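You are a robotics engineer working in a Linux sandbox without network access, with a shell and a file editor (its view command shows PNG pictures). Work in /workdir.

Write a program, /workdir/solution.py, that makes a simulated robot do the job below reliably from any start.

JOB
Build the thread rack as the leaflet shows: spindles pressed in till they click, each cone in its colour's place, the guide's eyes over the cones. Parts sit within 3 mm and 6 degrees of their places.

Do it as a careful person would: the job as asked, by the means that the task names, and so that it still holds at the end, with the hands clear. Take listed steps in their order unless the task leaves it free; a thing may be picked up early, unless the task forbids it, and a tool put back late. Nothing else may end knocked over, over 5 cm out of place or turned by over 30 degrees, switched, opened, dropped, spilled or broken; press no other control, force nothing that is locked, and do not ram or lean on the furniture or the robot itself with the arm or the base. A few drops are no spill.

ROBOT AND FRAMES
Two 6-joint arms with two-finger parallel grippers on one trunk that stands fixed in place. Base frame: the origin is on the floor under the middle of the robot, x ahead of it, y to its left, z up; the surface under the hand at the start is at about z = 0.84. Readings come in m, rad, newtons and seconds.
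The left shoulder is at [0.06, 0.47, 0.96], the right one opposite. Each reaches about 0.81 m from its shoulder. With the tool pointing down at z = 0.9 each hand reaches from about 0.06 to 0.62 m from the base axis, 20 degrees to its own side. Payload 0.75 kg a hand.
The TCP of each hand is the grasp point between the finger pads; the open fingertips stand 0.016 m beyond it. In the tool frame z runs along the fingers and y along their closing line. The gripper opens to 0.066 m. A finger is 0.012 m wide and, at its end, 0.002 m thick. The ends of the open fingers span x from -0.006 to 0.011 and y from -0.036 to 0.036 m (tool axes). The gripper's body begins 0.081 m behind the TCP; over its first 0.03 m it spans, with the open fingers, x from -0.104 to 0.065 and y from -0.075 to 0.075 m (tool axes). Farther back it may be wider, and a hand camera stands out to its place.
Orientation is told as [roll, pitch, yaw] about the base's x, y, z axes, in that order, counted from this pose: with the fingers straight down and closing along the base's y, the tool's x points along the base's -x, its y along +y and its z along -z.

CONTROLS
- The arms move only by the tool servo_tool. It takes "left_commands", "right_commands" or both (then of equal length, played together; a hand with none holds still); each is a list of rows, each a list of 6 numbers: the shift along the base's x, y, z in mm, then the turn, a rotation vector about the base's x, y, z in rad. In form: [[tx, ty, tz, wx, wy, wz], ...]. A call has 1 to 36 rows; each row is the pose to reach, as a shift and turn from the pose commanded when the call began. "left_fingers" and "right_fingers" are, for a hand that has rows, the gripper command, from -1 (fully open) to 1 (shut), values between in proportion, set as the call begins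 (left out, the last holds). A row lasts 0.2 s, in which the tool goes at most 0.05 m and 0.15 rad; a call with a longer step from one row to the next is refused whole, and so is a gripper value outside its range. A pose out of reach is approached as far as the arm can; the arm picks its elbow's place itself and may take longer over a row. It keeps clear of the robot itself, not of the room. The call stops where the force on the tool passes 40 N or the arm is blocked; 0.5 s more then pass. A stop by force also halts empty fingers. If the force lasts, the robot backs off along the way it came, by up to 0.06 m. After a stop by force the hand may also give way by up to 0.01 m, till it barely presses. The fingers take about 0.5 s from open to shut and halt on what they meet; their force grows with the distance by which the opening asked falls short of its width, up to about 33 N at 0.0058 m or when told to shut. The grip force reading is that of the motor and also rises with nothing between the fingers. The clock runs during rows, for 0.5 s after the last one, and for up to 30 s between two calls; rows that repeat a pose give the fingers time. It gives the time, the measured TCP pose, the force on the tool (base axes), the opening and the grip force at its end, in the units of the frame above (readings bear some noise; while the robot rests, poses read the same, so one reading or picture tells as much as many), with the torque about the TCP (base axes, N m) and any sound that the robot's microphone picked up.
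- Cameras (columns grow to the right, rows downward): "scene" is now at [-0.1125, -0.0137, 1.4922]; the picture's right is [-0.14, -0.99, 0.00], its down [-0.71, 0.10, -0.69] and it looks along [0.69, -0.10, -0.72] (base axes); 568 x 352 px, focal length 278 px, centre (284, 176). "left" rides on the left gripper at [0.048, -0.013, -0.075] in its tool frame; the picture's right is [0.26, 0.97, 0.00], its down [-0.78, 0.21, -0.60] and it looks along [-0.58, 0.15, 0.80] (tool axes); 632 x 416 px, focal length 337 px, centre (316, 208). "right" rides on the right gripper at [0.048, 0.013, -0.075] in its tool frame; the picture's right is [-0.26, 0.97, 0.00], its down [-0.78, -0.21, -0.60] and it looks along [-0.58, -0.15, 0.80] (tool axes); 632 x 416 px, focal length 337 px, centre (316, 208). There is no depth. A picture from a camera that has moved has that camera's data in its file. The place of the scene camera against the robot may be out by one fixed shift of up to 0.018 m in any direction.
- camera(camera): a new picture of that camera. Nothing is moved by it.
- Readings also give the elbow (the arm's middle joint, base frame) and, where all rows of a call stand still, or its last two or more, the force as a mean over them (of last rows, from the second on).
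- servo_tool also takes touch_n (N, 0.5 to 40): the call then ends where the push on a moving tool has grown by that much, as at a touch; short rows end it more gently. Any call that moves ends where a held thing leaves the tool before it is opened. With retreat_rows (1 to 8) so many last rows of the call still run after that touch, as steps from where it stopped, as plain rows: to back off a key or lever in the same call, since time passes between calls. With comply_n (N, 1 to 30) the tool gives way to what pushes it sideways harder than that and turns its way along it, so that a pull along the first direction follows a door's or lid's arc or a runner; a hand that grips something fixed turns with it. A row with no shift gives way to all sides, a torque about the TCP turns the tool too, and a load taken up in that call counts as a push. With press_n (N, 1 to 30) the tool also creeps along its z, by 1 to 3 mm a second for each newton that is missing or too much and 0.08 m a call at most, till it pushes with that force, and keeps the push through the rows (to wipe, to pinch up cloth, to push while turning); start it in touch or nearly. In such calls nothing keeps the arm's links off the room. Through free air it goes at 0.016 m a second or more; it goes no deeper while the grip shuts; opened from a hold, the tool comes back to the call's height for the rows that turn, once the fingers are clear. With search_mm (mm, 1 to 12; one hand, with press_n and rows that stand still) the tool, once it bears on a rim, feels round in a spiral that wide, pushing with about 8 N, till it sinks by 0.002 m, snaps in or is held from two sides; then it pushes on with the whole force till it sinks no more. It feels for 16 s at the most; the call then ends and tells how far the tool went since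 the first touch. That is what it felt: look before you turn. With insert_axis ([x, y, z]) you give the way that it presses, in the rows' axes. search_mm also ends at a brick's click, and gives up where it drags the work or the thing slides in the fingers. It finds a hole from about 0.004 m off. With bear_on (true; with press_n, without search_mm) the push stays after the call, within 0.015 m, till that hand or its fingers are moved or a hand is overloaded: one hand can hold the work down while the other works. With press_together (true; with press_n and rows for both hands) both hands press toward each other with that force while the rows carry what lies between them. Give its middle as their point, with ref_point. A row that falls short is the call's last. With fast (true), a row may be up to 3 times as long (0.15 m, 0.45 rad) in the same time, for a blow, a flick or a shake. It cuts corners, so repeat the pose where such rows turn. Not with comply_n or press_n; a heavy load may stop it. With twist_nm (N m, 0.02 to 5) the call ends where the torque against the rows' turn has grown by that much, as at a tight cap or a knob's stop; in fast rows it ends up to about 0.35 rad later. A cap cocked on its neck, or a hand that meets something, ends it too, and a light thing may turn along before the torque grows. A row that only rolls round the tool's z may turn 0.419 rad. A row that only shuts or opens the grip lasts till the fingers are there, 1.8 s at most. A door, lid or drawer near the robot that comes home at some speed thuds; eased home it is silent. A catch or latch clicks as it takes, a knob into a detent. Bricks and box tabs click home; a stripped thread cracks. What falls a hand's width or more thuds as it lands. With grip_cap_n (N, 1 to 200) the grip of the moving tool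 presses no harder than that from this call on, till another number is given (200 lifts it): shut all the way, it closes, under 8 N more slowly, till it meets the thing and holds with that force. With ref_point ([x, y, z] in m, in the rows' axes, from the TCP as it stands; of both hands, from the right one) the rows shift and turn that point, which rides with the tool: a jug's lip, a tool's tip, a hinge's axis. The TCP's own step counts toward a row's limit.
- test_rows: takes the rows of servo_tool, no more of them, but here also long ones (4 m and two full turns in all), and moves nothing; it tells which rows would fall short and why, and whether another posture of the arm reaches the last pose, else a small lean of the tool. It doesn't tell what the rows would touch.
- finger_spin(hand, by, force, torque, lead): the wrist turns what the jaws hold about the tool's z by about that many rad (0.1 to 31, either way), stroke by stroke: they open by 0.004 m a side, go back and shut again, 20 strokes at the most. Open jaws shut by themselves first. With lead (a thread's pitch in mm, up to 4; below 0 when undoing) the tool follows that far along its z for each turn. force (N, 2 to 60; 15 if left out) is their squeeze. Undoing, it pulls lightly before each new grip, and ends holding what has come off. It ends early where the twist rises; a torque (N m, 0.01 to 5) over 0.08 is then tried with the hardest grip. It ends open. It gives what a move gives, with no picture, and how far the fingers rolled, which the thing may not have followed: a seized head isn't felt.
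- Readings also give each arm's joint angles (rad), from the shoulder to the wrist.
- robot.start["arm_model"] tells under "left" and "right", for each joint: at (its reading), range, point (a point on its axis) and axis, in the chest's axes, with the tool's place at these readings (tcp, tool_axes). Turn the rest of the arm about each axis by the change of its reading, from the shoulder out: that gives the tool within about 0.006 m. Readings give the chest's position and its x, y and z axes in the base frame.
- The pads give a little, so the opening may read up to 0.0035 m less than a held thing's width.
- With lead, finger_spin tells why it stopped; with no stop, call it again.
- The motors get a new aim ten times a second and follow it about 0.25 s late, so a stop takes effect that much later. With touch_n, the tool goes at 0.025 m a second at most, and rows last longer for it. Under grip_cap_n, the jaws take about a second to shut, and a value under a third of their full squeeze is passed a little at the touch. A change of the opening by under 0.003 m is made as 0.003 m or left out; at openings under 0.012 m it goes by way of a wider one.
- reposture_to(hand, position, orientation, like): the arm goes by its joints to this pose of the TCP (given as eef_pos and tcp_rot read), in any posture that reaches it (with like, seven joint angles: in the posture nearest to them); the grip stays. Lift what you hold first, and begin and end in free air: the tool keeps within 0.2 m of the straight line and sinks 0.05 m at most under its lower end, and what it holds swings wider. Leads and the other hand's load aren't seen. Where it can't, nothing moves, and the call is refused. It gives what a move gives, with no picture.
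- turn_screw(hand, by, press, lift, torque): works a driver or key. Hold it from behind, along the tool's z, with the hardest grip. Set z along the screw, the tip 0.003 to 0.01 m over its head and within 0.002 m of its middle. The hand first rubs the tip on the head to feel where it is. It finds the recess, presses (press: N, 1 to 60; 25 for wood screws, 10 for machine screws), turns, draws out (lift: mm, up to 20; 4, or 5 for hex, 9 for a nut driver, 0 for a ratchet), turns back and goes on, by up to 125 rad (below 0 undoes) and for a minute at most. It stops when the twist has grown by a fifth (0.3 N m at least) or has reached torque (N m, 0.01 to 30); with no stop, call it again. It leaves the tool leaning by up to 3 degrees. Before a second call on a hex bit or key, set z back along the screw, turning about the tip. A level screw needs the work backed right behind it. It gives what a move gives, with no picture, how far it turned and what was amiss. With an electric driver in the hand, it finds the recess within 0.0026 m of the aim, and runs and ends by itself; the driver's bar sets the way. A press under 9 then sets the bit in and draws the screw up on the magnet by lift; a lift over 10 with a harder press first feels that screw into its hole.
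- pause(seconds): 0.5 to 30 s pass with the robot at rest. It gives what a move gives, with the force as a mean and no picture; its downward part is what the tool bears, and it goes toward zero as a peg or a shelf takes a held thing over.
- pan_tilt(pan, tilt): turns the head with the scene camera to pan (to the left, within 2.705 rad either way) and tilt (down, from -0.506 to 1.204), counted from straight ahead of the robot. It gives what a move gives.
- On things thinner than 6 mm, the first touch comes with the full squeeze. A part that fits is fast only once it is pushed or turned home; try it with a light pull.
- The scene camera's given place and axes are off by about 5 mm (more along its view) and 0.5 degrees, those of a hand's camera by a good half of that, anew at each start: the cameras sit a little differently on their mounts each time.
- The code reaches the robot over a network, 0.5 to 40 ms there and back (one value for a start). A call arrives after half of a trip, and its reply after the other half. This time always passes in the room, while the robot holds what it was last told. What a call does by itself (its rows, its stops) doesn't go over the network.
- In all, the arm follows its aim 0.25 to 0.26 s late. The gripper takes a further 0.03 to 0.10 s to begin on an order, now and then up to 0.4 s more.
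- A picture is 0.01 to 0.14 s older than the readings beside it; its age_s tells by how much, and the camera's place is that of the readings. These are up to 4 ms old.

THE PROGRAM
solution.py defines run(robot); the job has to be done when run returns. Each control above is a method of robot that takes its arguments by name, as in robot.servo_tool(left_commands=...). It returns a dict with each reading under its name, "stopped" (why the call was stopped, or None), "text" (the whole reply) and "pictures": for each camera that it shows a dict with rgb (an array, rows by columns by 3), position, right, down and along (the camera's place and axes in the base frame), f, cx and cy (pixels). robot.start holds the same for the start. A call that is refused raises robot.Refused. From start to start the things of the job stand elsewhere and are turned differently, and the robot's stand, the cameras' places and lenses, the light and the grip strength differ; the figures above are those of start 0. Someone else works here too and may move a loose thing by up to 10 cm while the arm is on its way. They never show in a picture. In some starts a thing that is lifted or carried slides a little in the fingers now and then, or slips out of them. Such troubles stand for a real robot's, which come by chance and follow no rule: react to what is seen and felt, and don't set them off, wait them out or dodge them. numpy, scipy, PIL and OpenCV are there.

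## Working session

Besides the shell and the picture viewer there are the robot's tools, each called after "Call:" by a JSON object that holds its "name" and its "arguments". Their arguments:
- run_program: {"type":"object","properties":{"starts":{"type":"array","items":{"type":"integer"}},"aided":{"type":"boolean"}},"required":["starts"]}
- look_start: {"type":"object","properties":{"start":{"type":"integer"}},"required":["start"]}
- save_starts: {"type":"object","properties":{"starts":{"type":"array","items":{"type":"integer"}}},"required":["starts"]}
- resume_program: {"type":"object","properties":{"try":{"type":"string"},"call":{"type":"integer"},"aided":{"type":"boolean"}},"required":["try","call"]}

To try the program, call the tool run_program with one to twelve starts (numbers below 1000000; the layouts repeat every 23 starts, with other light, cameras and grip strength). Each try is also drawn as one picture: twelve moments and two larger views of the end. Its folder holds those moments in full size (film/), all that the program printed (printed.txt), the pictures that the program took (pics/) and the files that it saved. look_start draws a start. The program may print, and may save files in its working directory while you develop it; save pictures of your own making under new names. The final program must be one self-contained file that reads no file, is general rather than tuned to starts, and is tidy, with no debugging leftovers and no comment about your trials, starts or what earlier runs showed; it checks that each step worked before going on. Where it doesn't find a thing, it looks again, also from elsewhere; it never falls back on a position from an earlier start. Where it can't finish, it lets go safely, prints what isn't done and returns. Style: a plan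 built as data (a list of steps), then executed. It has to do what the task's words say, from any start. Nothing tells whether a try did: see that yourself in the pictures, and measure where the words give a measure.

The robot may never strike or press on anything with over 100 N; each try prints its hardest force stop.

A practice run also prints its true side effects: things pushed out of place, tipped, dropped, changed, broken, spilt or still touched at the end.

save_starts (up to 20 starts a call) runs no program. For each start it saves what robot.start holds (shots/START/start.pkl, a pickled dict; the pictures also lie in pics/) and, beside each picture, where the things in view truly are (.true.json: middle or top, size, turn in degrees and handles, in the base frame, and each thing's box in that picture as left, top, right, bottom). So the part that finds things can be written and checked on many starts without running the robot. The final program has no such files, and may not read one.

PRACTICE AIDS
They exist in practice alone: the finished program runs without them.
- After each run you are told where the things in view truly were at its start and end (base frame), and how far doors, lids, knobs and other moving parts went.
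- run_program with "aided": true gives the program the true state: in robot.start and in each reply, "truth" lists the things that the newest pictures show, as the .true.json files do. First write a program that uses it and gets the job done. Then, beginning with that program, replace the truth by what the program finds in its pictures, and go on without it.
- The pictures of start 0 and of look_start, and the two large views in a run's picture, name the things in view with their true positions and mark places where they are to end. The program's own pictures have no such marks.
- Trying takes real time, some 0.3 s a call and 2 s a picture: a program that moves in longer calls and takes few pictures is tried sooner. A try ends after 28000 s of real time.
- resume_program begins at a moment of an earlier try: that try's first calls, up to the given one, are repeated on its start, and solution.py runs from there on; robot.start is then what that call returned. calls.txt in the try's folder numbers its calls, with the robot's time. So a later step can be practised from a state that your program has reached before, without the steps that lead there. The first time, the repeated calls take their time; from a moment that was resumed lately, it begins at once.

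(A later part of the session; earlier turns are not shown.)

Call:
{"name": "run_program", "arguments": {"starts": [96,119,93,80,72,74,76,78,82,86,88,90], "aided": true}}

```text
start 96: the program ran to its end; ended at 1483 s after 774 calls; force stops 0; side effects: none; picture: runs/036_start96/film.png
truly, at the start (base frame, m): cone pad middle [0.365, 0.328, 0.855], turned -100.0 degrees; cone holder middle [0.414, -0.122, 0.869], turned -67.0 degrees; cone pad middle [0.461, 0.243, 0.855], turned -91.0 degrees; cone holder middle [0.541, -0.191, 0.869], turned 147.0 degrees; cone pad middle [0.54, 0.404, 0.844], turned -98.0 degrees; cone holder middle [0.65, -0.168, 0.869], turned 33.0 degrees; cone of thread middle [0.605, -0.27, 0.904], turned -90.0 degrees; cone of thread middle [0.441, -0.292, 0.904], turned 2.0 degrees; cone of thread middle [0.51, -0.27, 0.904], turned -90.0 degrees; square mast middle [0.56, 0.335, 0.951], turned -90.0 degrees; thread guide middle [0.42, 0.047, 0.862], turned -116.0 degrees; spindle middle [0.415, 0.19, 0.896], turned -90.0 degrees; spindle middle [0.51, 0.19, 0.896], turned -90.0 degrees; spindle middle [0.605, 0.19, 0.896], turned -90.0 degrees; thread kit board middle [0.51, 0.01, 0.86], turned -90.0 degrees; thread rack base middle [0.575, 0.01, 0.873], turned -90.0 degrees
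truly, at the end (base frame, m): cone pad middle [0.553, -0.074, 0.873], turned 8.0 degrees; cone pad middle [0.553, 0.096, 0.873], turned 169.0 degrees; cone pad middle [0.553, 0.011, 0.873], turned 1.0 degrees; cone of thread middle [0.553, 0.096, 0.931], turned -150.0 degrees; cone of thread middle [0.551, 0.011, 0.931], turned 64.0 degrees; cone of thread middle [0.552, -0.075, 0.931], turned 57.0 degrees; square mast middle [0.616, 0.011, 0.969], turned 0.0 degrees; thread guide middle [0.585, 0.011, 1.062], turned -90.0 degrees
The thread rack is built.
calls 775 pics 170 t 1482.5 real 4304

start 119: the program ran to its end; ended at 434 s after 165 calls; force stops 0; side effects: none; picture: runs/036_start119/film.png
truly, at the start (base frame, m): cone pad middle [0.365, 0.328, 0.855], turned -100.0 degrees; cone holder middle [0.414, -0.122, 0.869], turned -67.0 degrees; cone pad middle [0.461, 0.243, 0.855], turned -91.0 degrees; cone holder middle [0.541, -0.191, 0.869], turned 147.0 degrees; cone pad middle [0.54, 0.404, 0.844], turned -98.0 degrees; cone holder middle [0.65, -0.168, 0.869], turned 34.0 degrees; cone of thread middle [0.605, -0.27, 0.904], turned -90.0 degrees; cone of thread middle [0.441, -0.292, 0.904], turned 2.0 degrees; cone of thread middle [0.51, -0.27, 0.904], turned -90.0 degrees; square mast middle [0.56, 0.335, 0.951], turned -90.0 degrees; thread guide middle [0.42, 0.047, 0.862], turned -116.0 degrees; spindle middle [0.415, 0.19, 0.896], turned -90.0 degrees; spindle middle [0.51, 0.19, 0.896], turned -90.0 degrees; spindle middle [0.605, 0.19, 0.896], turned -90.0 degrees; thread kit board middle [0.51, 0.01, 0.86], turned -90.0 degrees; thread rack base middle [0.575, 0.01, 0.873], turned -90.0 degrees
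truly, at the end (base frame, m): cone pad middle [0.365, 0.328, 0.855], turned -100.0 degrees; cone holder middle [0.414, -0.122, 0.869], turned -67.0 degrees; cone pad middle [0.461, 0.243, 0.855], turned -91.0 degrees; cone holder middle [0.541, -0.191, 0.869], turned 147.0 degrees; cone pad middle [0.54, 0.404, 0.844], turned -98.0 degrees; cone holder middle [0.65, -0.168, 0.869], turned 34.0 degrees; cone of thread middle [0.605, -0.27, 0.904], turned -90.0 degrees; cone of thread middle [0.441, -0.292, 0.904], turned 2.0 degrees; cone of thread middle [0.51, -0.27, 0.904], turned -90.0 degrees; square mast middle [0.56, 0.335, 0.951], turned -90.0 degrees; thread guide middle [0.42, 0.047, 0.862], turned -116.0 degrees; spindle middle [0.552, -0.074, 0.899], turned 162.0 degrees; spindle middle [0.549, 0.013, 0.899], turned -165.0 degrees; spindle middle [0.377, 0.14, 0.856], turned 0.0 degrees
spindle, middle: the spindle has not gone home
spindle, middle: the left arm has no free way
spindle, middle: the left arm has no free way
spindle, middle: the left arm has no free way
spindle, middle: the left arm has no free way
spindle, middle: the left arm has no free way
Giving up: the left arm has no free way
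Not done: spindle (middle), spindle (left), pad (right), pad (middle), pad (left), holder (left), holder (middle), holder (right), red cone (left), yellow cone (middle), blue cone (right), mast (socket), guide (socket)
calls 166 pics 42 t 433.7 real 1356

start 93: the program ran to its end; ended at 1745 s after 833 calls; force stops 0; side effects: none; picture: runs/036_start93/film.png
truly, at the start (base frame, m): cone pad middle [0.382, 0.3, 0.855], turned 30.0 degrees; cone holder middle [0.463, -0.227, 0.869], turned 22.0 degrees; cone pad middle [0.574, 0.374, 0.844], turned -61.0 degrees; cone holder middle [0.289, -0.231, 0.863], turned -8.0 degrees; cone pad middle [0.469, 0.353, 0.844], turned 165.0 degrees; cone holder middle [0.393, -0.249, 0.869], turned 3.0 degrees; cone of thread middle [0.555, -0.32, 0.904], turned -90.0 degrees; cone of thread middle [0.377, -0.346, 0.904], turned 25.0 degrees; cone of thread middle [0.46, -0.32, 0.904], turned -90.0 degrees; square mast middle [0.51, 0.285, 0.951], turned -90.0 degrees; thread guide middle [0.374, -0.04, 0.862], turned -90.0 degrees; spindle middle [0.365, 0.14, 0.896], turned -90.0 degrees; spindle middle [0.46, 0.14, 0.896], turned -90.0 degrees; spindle middle [0.555, 0.14, 0.896], turned -90.0 degrees; thread kit board middle [0.46, -0.04, 0.86], turned -90.0 degrees; thread rack base middle [0.525, -0.04, 0.873], turned -90.0 degrees
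truly, at the end (base frame, m): cone pad middle [0.503, -0.124, 0.873], turned 26.0 degrees; cone pad middle [0.503, 0.045, 0.873], turned -28.0 degrees; cone pad middle [0.503, -0.041, 0.873], turned -114.0 degrees; cone of thread middle [0.505, 0.044, 0.931], turned -176.0 degrees; cone of thread middle [0.503, -0.04, 0.931], turned 23.0 degrees; cone of thread middle [0.503, -0.125, 0.931], turned -101.0 degrees; square mast middle [0.567, -0.04, 0.969], turned -90.0 degrees; thread guide middle [0.536, -0.04, 1.06], turned -90.0 degrees
pad, right: the left arm was stopped: stopped in row 17 (left hand): the held thing left the tool; the commanded pose is now the measured one
pad, left: the pad or its place has moved
The thread rack is built.
calls 834 pics 186 t 1744.8 real 5104

start 80: the program ran to its end; ended at 1883 s after 974 calls; force stops 0; side effects: none; picture: runs/036_start80/film.png
truly, at the start (base frame, m): cone pad middle [0.335, 0.232, 0.855], turned -117.0 degrees; cone holder middle [0.387, -0.184, 0.869], turned 128.0 degrees; cone pad middle [0.613, 0.389, 0.844], turned 85.0 degrees; cone holder middle [0.46, -0.23, 0.869], turned -90.0 degrees; cone pad middle [0.508, 0.208, 0.855], turned 2.0 degrees; cone holder middle [0.575, -0.231, 0.869], turned -157.0 degrees; cone of thread middle [0.555, -0.32, 0.904], turned -90.0 degrees; cone of thread middle [0.352, -0.274, 0.904], turned 10.0 degrees; cone of thread middle [0.407, -0.387, 0.904], turned -170.0 degrees; square mast middle [0.51, 0.285, 0.951], turned -90.0 degrees; thread guide middle [0.374, -0.04, 0.862], turned -90.0 degrees; spindle middle [0.365, 0.14, 0.896], turned -90.0 degrees; spindle middle [0.46, 0.14, 0.896], turned -90.0 degrees; spindle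 middle [0.555, 0.14, 0.896], turned -90.0 degrees; thread kit board middle [0.46, -0.04, 0.86], turned -90.0 degrees; thread rack base middle [0.525, -0.04, 0.873], turned -90.0 degrees
truly, at the end (base frame, m): cone pad middle [0.503, -0.124, 0.873], turned 11.0 degrees; cone pad middle [0.504, -0.04, 0.873], turned 145.0 degrees; cone pad middle [0.504, 0.045, 0.873], turned -57.0 degrees; cone of thread middle [0.503, 0.045, 0.931], turned -14.0 degrees; cone of thread middle [0.504, -0.04, 0.931], turned 177.0 degrees; cone of thread middle [0.502, -0.125, 0.931], turned 32.0 degrees; square mast middle [0.567, -0.04, 0.969], turned -91.0 degrees; thread guide middle [0.536, -0.04, 1.06], turned -91.0 degrees
guide, socket: the guide has not gone home
The thread rack is built.
calls 975 pics 211 t 1882.8 real 5669

start 72: the program ran to its end; ended at 1523 s after 864 calls; force stops 0; side effects: none; picture: runs/036_start72/film.png
truly, at the start (base frame, m): cone pad middle [0.355, 0.223, 0.854], turned 38.0 degrees; cone holder middle [0.412, -0.193, 0.869], turned -27.0 degrees; cone pad middle [0.5, 0.364, 0.844], turned 81.0 degrees; cone holder middle [0.51, -0.23, 0.869], turned -90.0 degrees; cone pad middle [0.537, 0.227, 0.855], turned 118.0 degrees; cone holder middle [0.601, -0.204, 0.869], turned 25.0 degrees; cone of thread middle [0.605, -0.32, 0.904], turned -90.0 degrees; cone of thread middle [0.387, -0.379, 0.904], turned -42.0 degrees; cone of thread middle [0.51, -0.32, 0.904], turned -90.0 degrees; square mast middle [0.56, 0.285, 0.951], turned -90.0 degrees; thread guide middle [0.424, -0.04, 0.862], turned -90.0 degrees; spindle middle [0.415, 0.14, 0.896], turned -90.0 degrees; spindle middle [0.51, 0.14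, 0.896], turned -90.0 degrees; spindle middle [0.605, 0.14, 0.896], turned -90.0 degrees; thread kit board middle [0.51, -0.04, 0.86], turned -90.0 degrees; thread rack base middle [0.575, -0.04, 0.873], turned -90.0 degrees
truly, at the end (base frame, m): cone pad middle [0.553, -0.124, 0.873], turned -33.0 degrees; cone pad middle [0.552, -0.039, 0.873], turned 175.0 degrees; cone pad middle [0.553, 0.046, 0.873], turned -1.0 degrees; cone of thread middle [0.552, 0.045, 0.931], turned -157.0 degrees; cone of thread middle [0.553, -0.04, 0.931], turned 21.0 degrees; cone of thread middle [0.554, -0.125, 0.931], turned 74.0 degrees; square mast middle [0.617, -0.04, 0.969], turned 179.0 degrees; thread guide middle [0.586, -0.039, 1.06], turned -91.0 degrees
spindle, right: the spindle is fast
yellow cone, middle: the right arm was stopped: stopped in row 3 (right hand): the held thing left the tool; the commanded pose is now the measured one
The thread rack is built.
calls 865 pics 191 t 1523.0 real 4564

start 74: the program ran to its end; ended at 1831 s after 849 calls; force stops 0; side effects: none; picture: runs/036_start74/film.png
truly, at the start (base frame, m): cone pad middle [0.402, 0.228, 0.855], turned -126.0 degrees; cone holder middle [0.325, -0.241, 0.869], turned 83.0 degrees; cone pad middle [0.515, 0.149, 0.855], turned 145.0 degrees; cone holder middle [0.437, -0.269, 0.869], turned 11.0 degrees; cone pad middle [0.561, 0.307, 0.844], turned 30.0 degrees; cone holder middle [0.583, -0.267, 0.869], turned -90.0 degrees; cone of thread middle [0.555, -0.37, 0.904], turned -90.0 degrees; cone of thread middle [0.384, -0.337, 0.904], turned -93.0 degrees; cone of thread middle [0.46, -0.37, 0.904], turned -90.0 degrees; square mast middle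 [0.51, 0.235, 0.951], turned -90.0 degrees; thread guide middle [0.374, -0.09, 0.862], turned -90.0 degrees; spindle middle [0.365, 0.09, 0.896], turned -90.0 degrees; spindle middle [0.46, 0.09, 0.896], turned -90.0 degrees; spindle middle [0.555, 0.09, 0.896], turned -90.0 degrees; thread kit board middle [0.46, -0.09, 0.86], turned -90.0 degrees; thread rack base middle [0.525, -0.09, 0.873], turned -90.0 degrees
truly, at the end (base frame, m): cone pad middle [0.503, -0.175, 0.873], turned 44.0 degrees; cone pad middle [0.503, -0.005, 0.873], turned 55.0 degrees; cone pad middle [0.503, -0.091, 0.873], turned -72.0 degrees; cone of thread middle [0.503, -0.006, 0.931], turned 170.0 degrees; cone of thread middle [0.503, -0.091, 0.931], turned 89.0 degrees; cone of thread middle [0.503, -0.175, 0.931], turned 97.0 degrees; square mast middle [0.567, -0.09, 0.969], turned 0.0 degrees; thread guide middle [0.535, -0.09, 1.06], turned -90.0 degrees
The thread rack is built.
calls 850 pics 182 t 1830.8 real 5189

start 76: the program ran to its end; ended at 1769 s after 821 calls; force stops 0; side effects: none; picture: runs/036_start76/film.png
truly, at the start (base frame, m): cone pad middle [0.393, 0.264, 0.855], turned 87.0 degrees; cone holder middle [0.449, -0.176, 0.869], turned 168.0 degrees; cone pad middle [0.595, 0.219, 0.855], turned -161.0 degrees; cone holder middle [0.506, -0.211, 0.869], turned -4.0 degrees; cone pad middle [0.483, 0.314, 0.855], turned -4.0 degrees; cone holder middle [0.655, -0.225, 0.869], turned -21.0 degrees; cone of thread middle [0.605, -0.32, 0.904], turned -90.0 degrees; cone of thread middle [0.401, -0.327, 0.904], turned -25.0 degrees; cone of thread middle [0.51, -0.32, 0.904], turned -90.0 degrees; square mast middle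 [0.56, 0.285, 0.951], turned -90.0 degrees; thread guide middle [0.424, -0.04, 0.862], turned -90.0 degrees; spindle middle [0.415, 0.14, 0.896], turned -90.0 degrees; spindle middle [0.51, 0.14, 0.896], turned -90.0 degrees; spindle middle [0.605, 0.14, 0.896], turned -90.0 degrees; thread kit board middle [0.51, -0.04, 0.86], turned -90.0 degrees; thread rack base middle [0.575, -0.04, 0.873], turned -90.0 degrees
truly, at the end (base frame, m): cone pad middle [0.552, -0.125, 0.873], turned 167.0 degrees; cone pad middle [0.553, 0.045, 0.873], turned 93.0 degrees; cone pad middle [0.552, -0.04, 0.873], turned 57.0 degrees; cone of thread middle [0.554, 0.045, 0.931], turned -161.0 degrees; cone of thread middle [0.553, -0.041, 0.931], turned 132.0 degrees; cone of thread middle [0.553, -0.126, 0.931], turned -112.0 degrees; square mast middle [0.616, -0.04, 0.969], turned 180.0 degrees; thread guide middle [0.585, -0.04, 1.06], turned -90.0 degrees
pad, left: no hand can take the pad to its place
The thread rack is built.
calls 822 pics 185 t 1768.6 real 5298

start 78: the program ran to its end; ended at 1457 s after 799 calls; force stops 0; side effects: none; picture: runs/036_start78/film.png
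truly, at the start (base frame, m): cone pad middle [0.454, 0.262, 0.855], turned -102.0 degrees; cone holder middle [0.365, -0.28, 0.869], turned -90.0 degrees; cone pad middle [0.354, 0.272, 0.855], turned -146.0 degrees; cone holder middle [0.52, -0.28, 0.869], turned -34.0 degrees; cone pad middle [0.578, 0.244, 0.855], turned 33.0 degrees; cone holder middle [0.59, -0.274, 0.869], turned 89.0 degrees; cone of thread middle [0.414, -0.349, 0.904], turned 78.0 degrees; cone of thread middle [0.318, -0.359, 0.904], turned 7.0 degrees; cone of thread middle [0.317, -0.531, 0.863], turned 4.0 degrees; square mast middle [0.51, 0.235, 0.951], turned -90.0 degrees; thread guide middle [0.374, -0.09, 0.862], turned -90.0 degrees; spindle middle [0.365, 0.09, 0.896], turned -90.0 degrees; spindle middle [0.46, 0.09, 0.896], turned -90.0 degrees; spindle middle [0.555, 0.09, 0.896], turned -90.0 degrees; thread kit board middle [0.46, -0.09, 0.86], turned -90.0 degrees; thread rack base middle [0.525, -0.09, 0.873], turned -90.0 degrees
truly, at the end (base frame, m): cone pad middle [0.503, -0.09, 0.873], turned 98.0 degrees; cone pad middle [0.503, -0.174, 0.873], turned 36.0 degrees; cone pad middle [0.503, -0.005, 0.873], turned 64.0 degrees; cone of thread middle [0.504, -0.006, 0.931], turned 161.0 degrees; cone of thread middle [0.504, -0.09, 0.931], turned -160.0 degrees; cone of thread middle [0.503, -0.174, 0.931], turned -159.0 degrees; square mast middle [0.567, -0.09, 0.969], turned 0.0 degrees; thread guide middle [0.536, -0.09, 1.062], turned -90.0 degrees
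spindle, left: the spindle or its place has moved
The thread rack is built.
calls 800 pics 178 t 1456.8 real 4274

start 82: the program ran to its end; ended at 1573 s after 800 calls; force stops 0; side effects: none; picture: runs/036_start82/film.png
truly, at the start (base frame, m): cone pad middle [0.368, 0.303, 0.844], turned -176.0 degrees; cone holder middle [0.335, -0.305, 0.869], turned -70.0 degrees; cone pad middle [0.358, 0.211, 0.855], turned -168.0 degrees; cone holder middle [0.402, -0.252, 0.869], turned 25.0 degrees; cone pad middle [0.51, 0.099, 0.855], turned -142.0 degrees; cone holder middle [0.578, -0.341, 0.869], turned 171.0 degrees; cone of thread middle [0.555, -0.42, 0.904], turned -90.0 degrees; cone of thread middle [0.354, -0.587, 0.862], turned 180.0 degrees; cone of thread middle [0.324, -0.397, 0.904], turned -165.0 degrees; square mast middle [0.51, 0.185, 0.951], turned -90.0 degrees; thread guide middle [0.363, -0.111, 0.862], turned -104.0 degrees; spindle middle [0.365, 0.04, 0.896], turned -90.0 degrees; spindle middle [0.46, 0.04, 0.896], turned -90.0 degrees; spindle middle [0.555, 0.04, 0.896], turned -90.0 degrees; thread kit board middle [0.46, -0.14, 0.86], turned -90.0 degrees; thread rack base middle [0.525, -0.14, 0.873], turned -90.0 degrees
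truly, at the end (base frame, m): cone pad middle [0.503, -0.054, 0.873], turned -77.0 degrees; cone pad middle [0.502, -0.139, 0.873], turned 105.0 degrees; cone pad middle [0.503, -0.224, 0.873], turned -121.0 degrees; cone of thread middle [0.502, -0.055, 0.931], turned 173.0 degrees; cone of thread middle [0.502, -0.139, 0.931], turned -38.0 degrees; cone of thread middle [0.502, -0.225, 0.931], turned 172.0 degrees; square mast middle [0.567, -0.14, 0.969], turned -90.0 degrees; thread guide middle [0.535, -0.14, 1.06], turned -90.0 degrees
spindle, left: the spindle has not gone home
The thread rack is built.
calls 801 pics 181 t 1573.0 real 4711

start 86: the program ran to its end; ended at 1638 s after 818 calls; force stops 0; side effects: none; picture: runs/036_start86/film.png
truly, at the start (base frame, m): cone pad middle [0.583, 0.124, 0.855], turned -10.0 degrees; cone holder middle [0.515, -0.303, 0.869], turned -97.0 degrees; cone pad middle [0.582, 0.222, 0.855], turned 163.0 degrees; cone holder middle [0.356, -0.311, 0.869], turned -166.0 degrees; cone pad middle [0.441, 0.244, 0.85], turned -16.0 degrees; cone holder middle [0.586, -0.311, 0.869], turned -62.0 degrees; cone of thread middle [0.555, -0.42, 0.904], turned -90.0 degrees; cone of thread middle [0.449, -0.583, 0.863], turned -1.0 degrees; cone of thread middle [0.411, -0.425, 0.904], turned -42.0 degrees; square mast middle [0.51, 0.185, 0.951], turned -90.0 degrees; thread guide middle [0.374, -0.14, 0.862], turned -90.0 degrees; spindle middle [0.365, 0.04, 0.896], turned -90.0 degrees; spindle middle [0.46, 0.04, 0.896], turned -90.0 degrees; spindle middle [0.555, 0.04, 0.896], turned -90.0 degrees; thread kit board middle [0.46, -0.14, 0.86], turned -90.0 degrees; thread rack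 base middle [0.525, -0.14, 0.873], turned -90.0 degrees
truly, at the end (base frame, m): cone pad middle [0.503, -0.055, 0.873], turned -81.0 degrees; cone pad middle [0.503, -0.14, 0.873], turned -65.0 degrees; cone pad middle [0.504, -0.225, 0.873], turned 63.0 degrees; cone of thread middle [0.502, -0.055, 0.931], turned 169.0 degrees; cone of thread middle [0.502, -0.139, 0.931], turned 156.0 degrees; cone of thread middle [0.503, -0.224, 0.931], turned 172.0 degrees; square mast middle [0.567, -0.14, 0.969], turned -90.0 degrees; thread guide middle [0.536, -0.14, 1.061], turned -90.0 degrees
The thread rack is built.
calls 819 pics 178 t 1638.3 real 4707

start 88: the program ran to its end; ended at 1665 s after 866 calls; force stops 0; side effects: none; picture: runs/036_start88/film.png
truly, at the start (base frame, m): cone pad middle [0.355, 0.218, 0.844], turned 163.0 degrees; cone holder middle [0.371, -0.348, 0.869], turned 179.0 degrees; cone pad middle [0.591, 0.123, 0.855], turned 172.0 degrees; cone holder middle [0.46, -0.38, 0.869], turned -90.0 degrees; cone pad middle [0.498, 0.214, 0.844], turned -144.0 degrees; cone holder middle [0.525, -0.367, 0.869], turned 129.0 degrees; cone of thread middle [0.555, -0.47, 0.904], turned -90.0 degrees; cone of thread middle [0.365, -0.47, 0.904], turned -90.0 degrees; cone of thread middle [0.351, -0.546, 0.904], turned -82.0 degrees; square mast middle [0.51, 0.135, 0.951], turned -90.0 degrees; thread guide middle [0.374, -0.19, 0.862], turned -90.0 degrees; spindle middle [0.365, -0.01, 0.896], turned -90.0 degrees; spindle middle [0.46, -0.01, 0.896], turned -90.0 degrees; spindle middle [0.555, -0.01, 0.896], turned -90.0 degrees; thread kit board middle [0.46, -0.19, 0.86], turned -90.0 degrees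; thread rack base middle [0.525, -0.19, 0.873], turned -90.0 degrees
truly, at the end (base frame, m): cone pad middle [0.503, -0.274, 0.873], turned -156.0 degrees; cone pad middle [0.501, -0.104, 0.873], turned -148.0 degrees; cone pad middle [0.501, -0.189, 0.873], turned 40.0 degrees; cone of thread middle [0.502, -0.104, 0.931], turned 158.0 degrees; cone of thread middle [0.503, -0.188, 0.931], turned 122.0 degrees; cone of thread middle [0.501, -0.274, 0.931], turned 161.0 degrees; square mast middle [0.566, -0.189, 0.969], turned 0.0 degrees; thread guide middle [0.535, -0.189, 1.06], turned -90.0 degrees
The thread rack is built.
calls 867 pics 189 t 1664.7 real 4879

start 90: the program ran to its end; ended at 1679 s after 818 calls; force stops 0; side effects: none; picture: runs/036_start90/film.png
truly, at the start (base frame, m): cone pad middle [0.488, 0.175, 0.855], turned 90.0 degrees; cone holder middle [0.341, -0.276, 0.869], turned -53.0 degrees; cone pad middle [0.322, 0.238, 0.855], turned -169.0 degrees; cone holder middle [0.436, -0.292, 0.869], turned 32.0 degrees; cone pad middle [0.459, 0.298, 0.844], turned 73.0 degrees; cone holder middle [0.56, -0.26, 0.869], turned -99.0 degrees; cone of thread middle [0.555, -0.37, 0.904], turned -90.0 degrees; cone of thread middle [0.346, -0.354, 0.904], turned 85.0 degrees; cone of thread middle [0.357, -0.531, 0.862], turned -177.0 degrees; square mast middle [0.51, 0.235, 0.951], turned -90.0 degrees; thread guide middle [0.374, -0.09, 0.862], turned -90.0 degrees; spindle middle [0.365, 0.09, 0.896], turned -90.0 degrees; spindle middle [0.46, 0.09, 0.896], turned -90.0 degrees; spindle middle [0.555, 0.09, 0.896], turned -90.0 degrees; thread kit board middle [0.46, -0.09, 0.86], turned -90.0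 degrees; thread rack base middle [0.525, -0.09, 0.873], turned -90.0 degrees
truly, at the end (base frame, m): cone pad middle [0.503, -0.09, 0.873], turned 169.0 degrees; cone pad middle [0.503, -0.175, 0.873], turned -40.0 degrees; cone pad middle [0.504, -0.005, 0.873], turned 174.0 degrees; cone of thread middle [0.503, -0.006, 0.931], turned 175.0 degrees; cone of thread middle [0.502, -0.091, 0.931], turned -76.0 degrees; cone of thread middle [0.503, -0.175, 0.931], turned -26.0 degrees; square mast middle [0.567, -0.09, 0.969], turned 0.0 degrees; thread guide middle [0.536, -0.09, 1.06], turned -90.0 degrees
The thread rack is built.
calls 819 pics 178 t 1679.3 real 4840
```

```bash
cd /workdir; ls; wc -l src/*.py; ./ov.py 036_start119 | tail -60
```

```text
bak
build.py
dev
lk.py
mont.py
ov.py
pics
runs
shots
solution.py
src
start0
v
zoom.py
   115 src/a_geo.py
   177 src/b_solids.py
   151 src/c_kit.py
    76 src/d_belief.py
   353 src/e_vision.py
   195 src/f_arm.py
   170 src/g_cell.py
   414 src/h_lookout.py
   119 src/i_kinds.py
   211 src/j_planner.py
   304 src/k_handler.py
   133 src/l_job.py
  2418 total
## 036_start119
   21 surveyed +21/6
   66 spindle right +45/11 L50/54 rf1mm0.69 rf3mm0.83 rf2mm0.60 8s
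  end L45/36 rf1mm0.65 [the spindle has not gone home] recove L45/36?moved L40/36 rf1mm0.70 [the left arm has no free way] recove search [the left arm has no free way] recove [the left arm has no free way] recove [the left arm has no free way] recove [the left arm has no free way] recove [the left arm has no free way] rf0mm0.67 set_do [spindle (middle), spindle (left), pad (right), pad (middle), pad (left] [!! calls 166 pics 42 t 433.7 real 1356]
```

```bash
cd /workdir; cat src/a_geo.py src/b_solids.py src/c_kit.py src/d_belief.py
```

```text
"""Builds the thread rack of the leaflet with a two-armed robot."""
import contextlib
import dataclasses
import functools
import itertools
import math

import cv2
import numpy as np
from scipy import ndimage, optimize, spatial
from scipy.spatial.transform import Rotation

# ---------------------------------------------------------------------------
# Poses: 4 x 4 matrices in metres
# ---------------------------------------------------------------------------
MM = 0.001
DEG = math.pi / 180
X, Y, Z = range(3)
UP = np.array([0.0, 0.0, 1.0])
TOOL_DOWN = np.diag([-1.0, 1.0, -1.0])


def turn(vector):
    return cv2.Rodrigues(np.asarray(vector, float))[0]


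def turn_of(matrix):
    return Rotation.from_matrix(matrix[:3, :3]).as_rotvec()


def rot(axis, angle):
    """Turn about axis X, Y or Z; an array of angles gives an array of matrices."""
    i, j = (axis + 1) % 3, (axis + 2) % 3
    out = np.zeros(np.shape(angle) + (3, 3))
    out[..., axis, axis] = 1
    out[..., i, i] = out[..., j, j] = np.cos(angle)
    out[..., j, i] = np.sin(angle)
    out[..., i, j] = -out[..., j, i]
    return out


def pose(place=(0, 0, 0), rotation=None):
    out = np.eye(4)
    out[:3, 3] = place
    if rotation is not None:
        out[:3, :3] = rotation
    return out


def inverse(t):
    return pose(-t[:3, :3].T @ t[:3, 3], t[:3, :3].T)


def apply(t, points):
    return np.asarray(points, float) @ t[:3, :3].T + t[:3, 3]


def moved(t, shift, spin=(0, 0, 0)):
    """The pose shifted, and turned about its own origin, in the outer frame's axes."""
    return pose(t[:3, 3] + shift, turn(spin) @ t[:3, :3])


def lifted(t, height):
    return moved(t, UP * height)


def backed(tool, distance):
    return tool @ pose((0, 0, -distance))


def gap(a, b):
    """Shift and turn that take pose a to pose b."""
    return np.r_[b[:3, 3] - a[:3, 3], turn_of(b[:3, :3] @ a[:3, :3].T)]


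def small_move(six):
    return pose(six[:3], turn(six[3:]))


def adjoint(t):
    """Takes a small shift and turn from a pose's own axes to the outer frame."""
    out = np.zeros((6, 6))
    out[:3, :3] = out[3:, 3:] = t[:3, :3]
    out[:3, 3:] = np.cross(t[:3, 3], t[:3, :3].T).T
    return out


def between(a, b, count):
    """Poses on the straight way from a to b, without a."""
    step = gap(a, b) / count
    return [moved(a, step[:3] * i, step[3:] * i) for i in range(1, count + 1)]


def norm(v):
    return np.sqrt(np.square(v).sum(-1))


def unit(v):
    v = np.asarray(v, float)
    return v / np.maximum(norm(v), 1e-12)[..., None]


def lean(t):
    """Angle between a pose's z axis and the vertical."""
    return math.acos(np.clip(t[2, 2], -1, 1))


def heading(v):
    return math.atan2(v[1], v[0])


def wrap(a, period=2 * math.pi):
    return (a + period / 2) % period - period / 2


# ---------------------------------------------------------------------------
# Solids and the shapes made of them (sizes in mm)
# ---------------------------------------------------------------------------
def thinned(points, spacing):
    return points[np.unique(np.round(points / spacing), axis=0, return_index=True)[1]]


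class Hull:
    """A convex solid, given by its corners."""

    def __init__(self, corners):
        self.corners = np.array(corners, float) * MM
        hull = spatial.ConvexHull(self.corners)
        self.planes = np.unique(hull.equations.round(7), axis=0)
        self.faces = self.corners[hull.simplices]

    def skin(self, spacing):
        """Points all over the surface."""
        points = []
        for face in self.faces:
            n = int(norm(face - face[[1, 2, 0]]).max() / spacing * 2) + 1
            shares = [(i, j, n - i - j) for i in range(n + 1) for j in range(n + 1 - i)]
            points.append(np.array(shares) @ face / n)
        return np.vstack([self.corners, thinned(np.vstack(points), spacing)])

    def distance(self, points):
        return (points @ self.planes[:, :3].T + self.planes[:, 3]).max(1)

    def hides(self, points, eye, margin):
        """Whether the line from each point to the eye passes through the solid."""
        start = points @ self.planes[:, :3].T + self.planes[:, 3] - margin
        rate = (eye - points) @ self.planes[:, :3].T
        cut = -start / np.where(np.abs(rate) < 1e-12, 1e-12, rate)
        entering = rate <= -1e-12
        return (np.where(entering, cut, 0).max(1, initial=0)
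                < np.where(entering, 1, cut).min(1, initial=1))


def block(x0, x1, y0, y1, z0, z1):
    return Hull(list(itertools.product((x0, x1), (y0, y1), (z0, z1))))


class Frustum:
    """A cut cone along z, with radius r0 at z0 and r1 at z1, and perhaps a bore."""

    def __init__(self, z0, r0, z1, r1, bore=0.0, at=(0, 0)):
        self.z0, self.r0, self.z1, self.r1, self.bore = np.array([z0, r0, z1, r1, bore]) * MM
        self.at = np.array([*at, 0.0]) * MM
        self.slope = (self.r1 - self.r0) / (self.z1 - self.z0)
        self.corners = np.vstack([circle(z, r, at, 16)[0] for z, r in ((z0, r0), (z1, r1))])

    def radius(self, z):
        return self.r0 + self.slope * (z - self.z0)

    def skin(self, spacing):
        rings = [(z, self.radius(z)) for z in np.linspace(self.z0, self.z1, int((self.z1 - self.z0) / spacing) + 2)]
        rings += [(z, r) for z in (self.z0, self.z1) for r in np.arange(0, self.radius(z) - spacing / 2, 1.5 * spacing)]
        return np.vstack([circle(z / MM, r / MM, self.at / MM, int(6 * r / spacing) + 4)[0] for z, r in rings])

    def distance(self, points):
        p = points - self.at
        out = norm(p[:, :2]) - self.radius(np.clip(p[:, 2], self.z0, self.z1))
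        return np.maximum(out, np.maximum(self.z0 - p[:, 2], p[:, 2] - self.z1))

    def hides(self, points, eye, margin):
        p, ray = points - self.at, eye - points
        rise = np.where(np.abs(ray[:, 2]) < 1e-9, 1e-9, ray[:, 2])
        ends = np.sort([(self.z0 - margin - p[:, 2]) / rise, (self.z1 + margin - p[:, 2]) / rise], axis=0)
        near, far = np.clip(ends, 0, 1)
        r, growth = self.radius(p[:, 2]) + margin, self.slope * rise
        a = (ray[:, :2] ** 2).sum(1) - growth ** 2
        b = (p[:, :2] * ray[:, :2]).sum(1) - r * growth
        steps = np.array([near, far, np.clip(-b / np.maximum(a, 1e-12), near, far)])
        off_axis = norm(p[:, :2] + steps[..., None] * ray[:, :2])
        inside = (off_axis < r + steps * growth).any(0)
        return (near < far) & inside & (off_axis.max(0) > self.bore - margin)

    def outline(self, eye, count):
        """The two lines along which the side turns away from the eye."""
        e = eye - self.at
        ratio = self.radius(e[2]) / max(math.hypot(e[0], e[1]), 1e-9)
        if abs(ratio) >= 1:
            return []
        angles = heading(e) + np.array([-1, 1]) * math.acos(ratio)
        return [segment(*((self.at + [r * math.cos(a), r * math.sin(a), z]) / MM
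                          for z, r in ((self.z0, self.r0), (self.z1, self.r1))), count) for a in angles]


class Ball:
    def __init__(self, r):
        self.r = r * MM
        self.corners = np.vstack([np.eye(3), -np.eye(3)]) * self.r

    def distance(self, points):
        return norm(points) - self.r

    def hides(self, points, eye, margin):
        ray = eye - points
        nearest = np.clip(-(points * ray).sum(1) / (ray ** 2).sum(1), 0, 1)
        return norm(points + nearest[:, None] * ray) < self.r + margin


def segment(a, b, count=None):
    """Points on a straight edge, and its direction at each."""
    a, b = np.array(a, float), np.array(b, float)
    count = count or int(np.clip(norm(b - a) / 1.5, 5, 60))
    share = (np.arange(count) + 1) / (count + 1)
    return (a + share[:, None] * (b - a)) * MM, np.tile(unit(b - a), (count, 1))


def circle(z, r, at=(0, 0), count=None):
    count = count or int(np.clip(r * 4, 24, 72))
    a = np.arange(count) * 2 * math.pi / count
    points = np.c_[at[0] + r * np.cos(a), at[1] + r * np.sin(a), np.full(count, z)]
    return points * MM, np.c_[-np.sin(a), np.cos(a), np.zeros(count)]


def rectangle(x0, x1, y0, y1, z):
    corners = [(x0, y0, z), (x1, y0, z), (x1, y1, z), (x0, y1, z)]
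    return [segment(corners[i - 1], corners[i]) for i in range(4)]


def uprights(x0, x1, y0, y1, z0, z1):
    return [segment((x, y, z0), (x, y, z1)) for x in (x0, x1) for y in (y0, y1)]


def block_edges(x0, x1, y0, y1, z0, z1):
    return rectangle(x0, x1, y0, y1, z0) + rectangle(x0, x1, y0, y1, z1) + uprights(x0, x1, y0, y1, z0, z1)


class Shape:
    """A kind of thing: its solids, its sharp edges, and the round sides that show an outline."""

    def __init__(self, solids, edges=(), sides=()):
        self.solids, self.edges, self.sides = solids, list(edges), sides
        self.corners = np.vstack([s.corners for s in solids])
        self.middle = (self.corners.min(0) + self.corners.max(0)) / 2
        self.size = norm(self.corners - self.middle).max()
        self.height = self.corners[:, Z].max()

    def skin(self):
        return np.vstack([s.skin(7 * MM) for s in self.solids])

    def contour(self, eye):
        """Points, directions and edge numbers of all that may show as an edge from the eye."""
        lines = list(self.edges)
        for side in self.sides:
            lines += side.outline(eye, int(np.clip((side.z1 - side.z0) / (2 * MM), 4, 40)))
        return (np.vstack([p for p, _ in lines]), np.vstack([d for _, d in lines]),
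                np.concatenate([np.full(len(p), i) for i, (p, _) in enumerate(lines)]))

    def hides(self, points, eye, margin):
        hidden = np.zeros(len(points), bool)
        ray, offset = unit(eye - points), self.middle - points
        near = (offset ** 2).sum(1) - (offset * ray).sum(1) ** 2 < (self.size + abs(margin) * 2) ** 2
        if near.any():
            hidden[near] = np.any([s.hides(points[near], eye, margin) for s in self.solids], axis=0)
        return hidden

    def distance(self, points):
        return np.min([s.distance(points) for s in self.solids], axis=0)


class Squashed(Shape):
    """A soft shape as it looks when it is pressed together along a direction, to a share of its width."""

    def __init__(self, shape, direction, share):
        super().__init__(shape.solids, shape.edges, shape.sides)
        self.press, self.release = (np.eye(3) + (s - 1) * np.outer(direction, direction) for s in (share, 1 / share))

    def contour(self, eye):
        points, directions, lines = super().contour(eye @ self.release)
        return points @ self.press, directions @ self.press, lines

    def hides(self, points, eye, margin):
        return super().hides(points @ self.release, eye @ self.release, margin)
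# ---------------------------------------------------------------------------
# The kit. Each shape has its origin in the middle of its foot.
# ---------------------------------------------------------------------------
TABLE = 0.84
BOARD_TOP = TABLE + 11 * MM
BOARD_HALF = np.array([150, 360]) * MM
TABLE_AREA = np.array([[-210, -600], [280, 600]]) * MM
STAND_PLACES = [(-95, 180), (0, 180), (95, 180)]
MAST_BLOCK_PLACE = (50, 325)
BASE_TOP = 18
HOLE_PLACES = {"left": (-22, 85), "middle": (-22, 0), "right": (-22, -85)}
SOCKET_PLACE = (42, 0)


def round_shape(solids, rims):
    return Shape(solids, [circle(z, r) for z, r in rims], solids)


def make_base():
    slab = (-60, 60, -125, 125, 0, BASE_TOP)
    x = SOCKET_PLACE[0]
    socket = (x - 13.7, x + 13.7, -13.7, 13.7, BASE_TOP, 44)
    edges = block_edges(*slab) + block_edges(*socket) + rectangle(x - 6.6, x + 6.6, -6.6, 6.6, 44)
    return Shape([block(*slab), block(*socket)], edges + [circle(BASE_TOP, 5.35, at) for at in HOLE_PLACES.values()])


def make_guide():
    hub, bar = (-10.7, 10.7, -10.7, 10.7, 0, 21.7), (-4.5, 4.5, -91.3, 91.3, 0.5, 11.5)
    solids, edges = [block(*hub), block(*bar)], block_edges(*hub) + block_edges(*bar)
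    for _, y in HOLE_PLACES.values():
        solids += [Frustum(1.5, 8.4, 4.5, 8.4, 5, (-64, y)), block(-56, -4.5, y - 1.3, y + 1.3, 1.7, 4.3)]
        edges += [circle(3, 8.9, (-64, y)), circle(3, 4.6, (-64, y))]
    return Shape(solids, edges)


BOARD = Shape([block(-150, 150, -360, 360, -11, 0)], rectangle(-148.3, 148.3, -358.3, 358.3, 0))
TABLE_TOP = Shape([block(-212, 470, -610, 610, -100, -11)])
BARE_TABLE = Shape([block(-190, 195, -570, 570, -100, -11)])
STAND = round_shape([Frustum(0, 13.9, 19.5, 13.9)], [(0, 13.9), (19.5, 13.9)])
MAST_BLOCK = Shape([block(-20, 20, -20, 20, 0, 29.5)], block_edges(-20, 20, -20, 20, 0, 29.5))
LEAFLET = Shape([Hull([(x, y, z) for y in (-235, 235) for x, z in ((195, -11), (330, 275), (400, 275), (400, -11))])])
BASE = make_base()
GUIDE = make_guide()
SPINDLE = round_shape([Frustum(0, 5, 84, 5), Frustum(84, 5, 90, 3.4)], [(0, 5), (84, 5), (90, 3.4)])
PAD = round_shape([Frustum(0, 27.9, 9, 27.9, 5.6)], [(0, 27.9), (9, 27.9), (9, 5.6), (0, 5.6)])
HOLDER = round_shape([Frustum(0, 18.9, 36, 14.5, 5.55)], [(0, 18.9), (36, 14.5), (36, 5.55), (0, 5.55)])
CONE = round_shape([Frustum(0, 23.5, 9.5, 22.4), Frustum(9.5, 27.7, 97, 19), Frustum(97, 10.3, 106, 9.5, 6.9)],
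                   [(0, 23.5), (9.5, 27.7), (97, 19), (97, 10.3), (106, 9.5), (106, 6.9), (0, 20.9)])
MAST = Shape([block(-6, 6, -6, 6, 0, 196), block(-4.5, 4.5, -4.5, 4.5, 196, 200)],
             block_edges(-6, 6, -6, 6, 0, 196) + rectangle(-4.5, 4.5, -4.5, 4.5, 200))

# ---------------------------------------------------------------------------
# The robot's build
# ---------------------------------------------------------------------------
SIDES = {"left": 1, "right": -1}
SHOULDER = np.array([0.06, 0.47, 0.96])
UPPER_ARM, FOREARM, HAND = np.array([0.06, 0.0, 0.3]), 0.3, 0.1997
WRIST_TO_TOOL = rot(Y, math.pi / 2)
LOWEST = np.array([-2.0, -1.5, 0.42, -2.97, 0.14, -2.97])
HIGHEST = np.array([2.0, 1.15, 2.7, 2.97, 2.1, 2.97])
SPARE = 0.04
WIDEST = 66 * MM
PADS_GIVE = 1.3 * MM
DECK = Shape([block(-200, 220, -700, 700, 600, 835)])
CAMERA_AXES = np.array([[-0.2562, 0.9666, 0], [-0.7758, -0.2056, -0.5965], [-0.5766, -0.1528, 0.8026]]).T


def make_finger(side):
    """One finger in the tool's axes, with the gripper shut."""
    def mirrored(points):
        return [(x, side * y, z) for x, y, z in points]

    a, b, inner, lower, outer = mirrored([(9.54, 0.32, 16.35), (-0.56, -0.05, 15.44), (18.75, 5.7, -35),
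                                          (-18.54, 4.93, -35), (20.12, 21.91, -35)])
    blade = [a, b, inner, lower, outer] + mirrored([(-0.5, 1.5, 15.4), (-18.5, 21.9, -35)])
    root = mirrored((x, y, z) for x, z in ((19, -35), (27.5, -45), (28.8, -52), (24, -59), (-18.5, -35), (-24, -59))
                    for y in (1.6 - 0.1 * z, 7 - 0.43 * z))
    slide = mirrored(itertools.product((-22, 20), (3, 34), (-59, -83)))
    return Shape([Hull(blade), Hull(root), Hull(slide)], [segment(a, b, 6), segment(b, lower), segment(a, outer)])


FINGERS = {side: make_finger(side) for side in (1, -1)}
PALM = Shape([block(-30, 26, -75, 75, -111, -83), block(-30, 30, -30, 30, -175, -111),
              Hull([(x, y, z) for y in (-23, 23) for x, z in ((-102, -95), (-112, -117), (-100, -135), (-70, -150),
                                                               (-30, -150), (-30, -111))])])
CAMERA_CASES = {side: Shape([block(26, 67, -side * 27, -side * 2, -102, -74)]) for side in (1, -1)}
LIMB_SHARES = np.array([0, 0.3, 0.55, 0.8, 1, 1.2, 1.35, 1.5, 1.65, 1.78, 1.9, 2, 2.2])
LIMB_WEIGHTS = np.clip(1 - np.abs(LIMB_SHARES[:, None] - np.arange(4)), 0, 1)
LIMB_BALLS = [Shape([Ball(r)]) for r in (90, 60, 60, 65, 70, 55, 40, 40, 45, 55, 55, 50, 45)]


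def camera_mount(side):
    """Where a hand's camera is meant to sit, in the tool's axes."""
    mirror = np.diag([1, -side, 1])
    axes = Rotation.from_matrix(mirror @ CAMERA_AXES @ np.diag([-side, 1, 1])).as_matrix()
    return pose((0.048, -side * 0.013, -0.075), axes)


def links(shoulder, q):
    """For joint angles (..., 6): the tool's pose, the joints' axes, and shoulder, elbow, wrist and TCP."""
    q = np.asarray(q, float)
    upper = rot(Z, q[..., 0]) @ rot(Y, q[..., 1])
    fore = upper @ rot(Y, q[..., 2] - math.pi / 2) @ rot(X, q[..., 3])
    hand = fore @ rot(Y, q[..., 4]) @ rot(X, q[..., 5])
    elbow = shoulder + upper @ UPPER_ARM
    wrist = elbow + fore[..., X] * FOREARM
    tool = np.zeros(q.shape[:-1] + (4, 4))
    tool[..., :3, :3], tool[..., :3, 3], tool[..., 3, 3] = hand @ WRIST_TO_TOOL, wrist + hand[..., X] * HAND, 1
    zero = np.zeros_like(elbow)
    axes = np.stack([zero + UP, upper[..., Y], upper[..., Y], fore[..., X], fore[..., Y], hand[..., X]], -2)
    return tool, axes, np.stack([zero + shoulder, elbow, wrist, tool[..., :3, 3]], -2)


def joint_angles(shoulder, tool):
    """Joint angles for tool poses (..., 4, 4), elbow up; a pose out of reach gets a straight arm."""
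    wrist = tool[..., :3, 3] - HAND * tool[..., :3, Z] - shoulder
    upper, crook, span = norm(UPPER_ARM), math.atan2(UPPER_ARM[X], UPPER_ARM[Z]), norm(wrist)
    bend = np.arccos(np.clip((span ** 2 - upper ** 2 - FOREARM ** 2) / (2 * upper * FOREARM), -1, 1))
    rise = np.arcsin(wrist[..., Z] / span) + np.arctan2(FOREARM * np.sin(bend), upper + FOREARM * np.cos(bend))
    waist = np.arctan2(wrist[..., Y], wrist[..., X])
    m = np.swapaxes(rot(Z, waist) @ rot(Y, bend - rise), -1, -2) @ tool[..., :3, :3] @ WRIST_TO_TOOL.T
    return np.stack([waist, math.pi / 2 - crook - rise, bend + crook, np.arctan2(m[..., 1, 0], -m[..., 2, 0]),
                     np.arccos(np.clip(m[..., 0, 0], -1, 1)), np.arctan2(m[..., 0, 1], m[..., 0, 2])], -1)


def joint_twists(shoulder, q):
    """Shift (of the origin) and turn that one radian of each joint gives: (..., 6 joints, 6)."""
    _, axes, points = links(shoulder, q)
    return np.concatenate([np.cross(points[..., [0, 0, 1, 2, 2, 2], :], axes), axes], -1)


def weight_torques(shoulder, q):
    """Torque of the arm's own weight about each joint, in N m."""
    tool, _, points = links(shoulder, q)
    middles = np.stack([0.32 * points[..., 0, :] + 0.68 * points[..., 1, :], points[..., 1:3, :].mean(-2),
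                        tool[..., :3, :] @ np.array([-0.008, 0, -0.11, 1])], -2)
    carried = np.array([[0, 0, 0], [1, 1, 1], [0, 1, 1], [0, 0, 1], [0, 0, 1], [0, 0, 1]]) * [7.8, 7.4, 6.4]
    twists, moments = joint_twists(shoulder, q), carried @ middles
    return twists[..., 4] * moments[..., X] - twists[..., 3] * moments[..., Y] - twists[..., Z] * carried.sum(1)


def joint_room(q):
    """How far the joint nearest to its limit is from it."""
    return np.minimum(q - LOWEST, HIGHEST - q).min(-1)


def grip_axes(azimuth, tilt):
    """The tool's axes with level fingers and the camera on top, leaning from straight down by tilt."""
    return rot(Z, azimuth) @ rot(Y, -tilt) @ np.diag([1.0, -1.0, -1.0])


# ---------------------------------------------------------------------------
# What is believed of where things, hands and cameras are: one Kalman filter
# ---------------------------------------------------------------------------
def doubts(shift, spin):
    """Six standard deviations from millimetres and degrees, each given as one number or three."""
    return np.r_[np.broadcast_to(shift, 3) * MM, np.broadcast_to(spin, 3) * DEG]


class Belief:
    """The values and the covariance of all corrections."""

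    def __init__(self):
        self.value, self.cov = np.zeros(0), np.zeros((0, 0))

    def add(self, deviations):
        part = slice(len(self.value), len(self.value) + len(deviations))
        self.value, self.cov = np.pad(self.value, (0, len(deviations))), np.pad(self.cov, (0, len(deviations)))
        self.cov[part, part] = np.diag(np.square(deviations))
        return part

    def fade(self, part, keep, cov):
        """Keeps only a share of what is known of a part; the rest gives way to cov."""
        self.value[part] *= keep
        self.cov[part, :] *= keep
        self.cov[:, part] *= keep
        self.cov[part, part] += (1 - keep ** 2) * cov


class Body:
    """Something whose pose is an offset from its parent's, with a correction that the belief holds."""
    may_move = False

    def __init__(self, belief, name, shape=None, rim=-0.1 * MM):
        self.belief, self.name, self.shape, self.rim = belief, name, shape, rim
        self.part = belief.add(np.zeros(6))
        self.parent, self.offset, self.missing = None, None, False

    @property
    def pose(self):
        own = self.offset @ small_move(self.belief.value[self.part])
        return self.parent.pose @ own if self.parent else own

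    @property
    def known(self):
        return self.offset is not None and not self.missing and (self.parent is None or self.parent.known)

    @property
    def middle(self):
        return apply(self.pose, self.shape.middle)

    def sway(self):
        """How the body shifts and turns with each number of the belief."""
        out = self.parent.sway() if self.parent else np.zeros((6, len(self.belief.value)))
        out[:, self.part] += adjoint(self.pose)
        return out

    def spread(self, deviations, about):
        axes = np.eye(6) if about is None else adjoint(inverse(self.pose) @ about)
        return axes * np.square(deviations) @ axes.T

    def put(self, where, deviations, parent=None, about=None):
        """Begins anew with this pose, doubted along and about the axes of the pose `about` (or its own)."""
        self.parent, self.offset = parent, inverse(parent.pose) @ where if parent else where
        self.belief.value[self.part], self.missing = 0, False
        self.belief.fade(self.part, 0, self.spread(deviations, about))

    def loosen(self, deviations, about=None):
        self.belief.cov[self.part, self.part] += self.spread(deviations, about)

    def jolt(self):
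        """What an unnoticed jolt would add to the belief's covariance."""
        out = np.zeros_like(self.belief.cov)
        out[self.part, self.part] = self.spread(*self.jolt_doubt())
        return out
```

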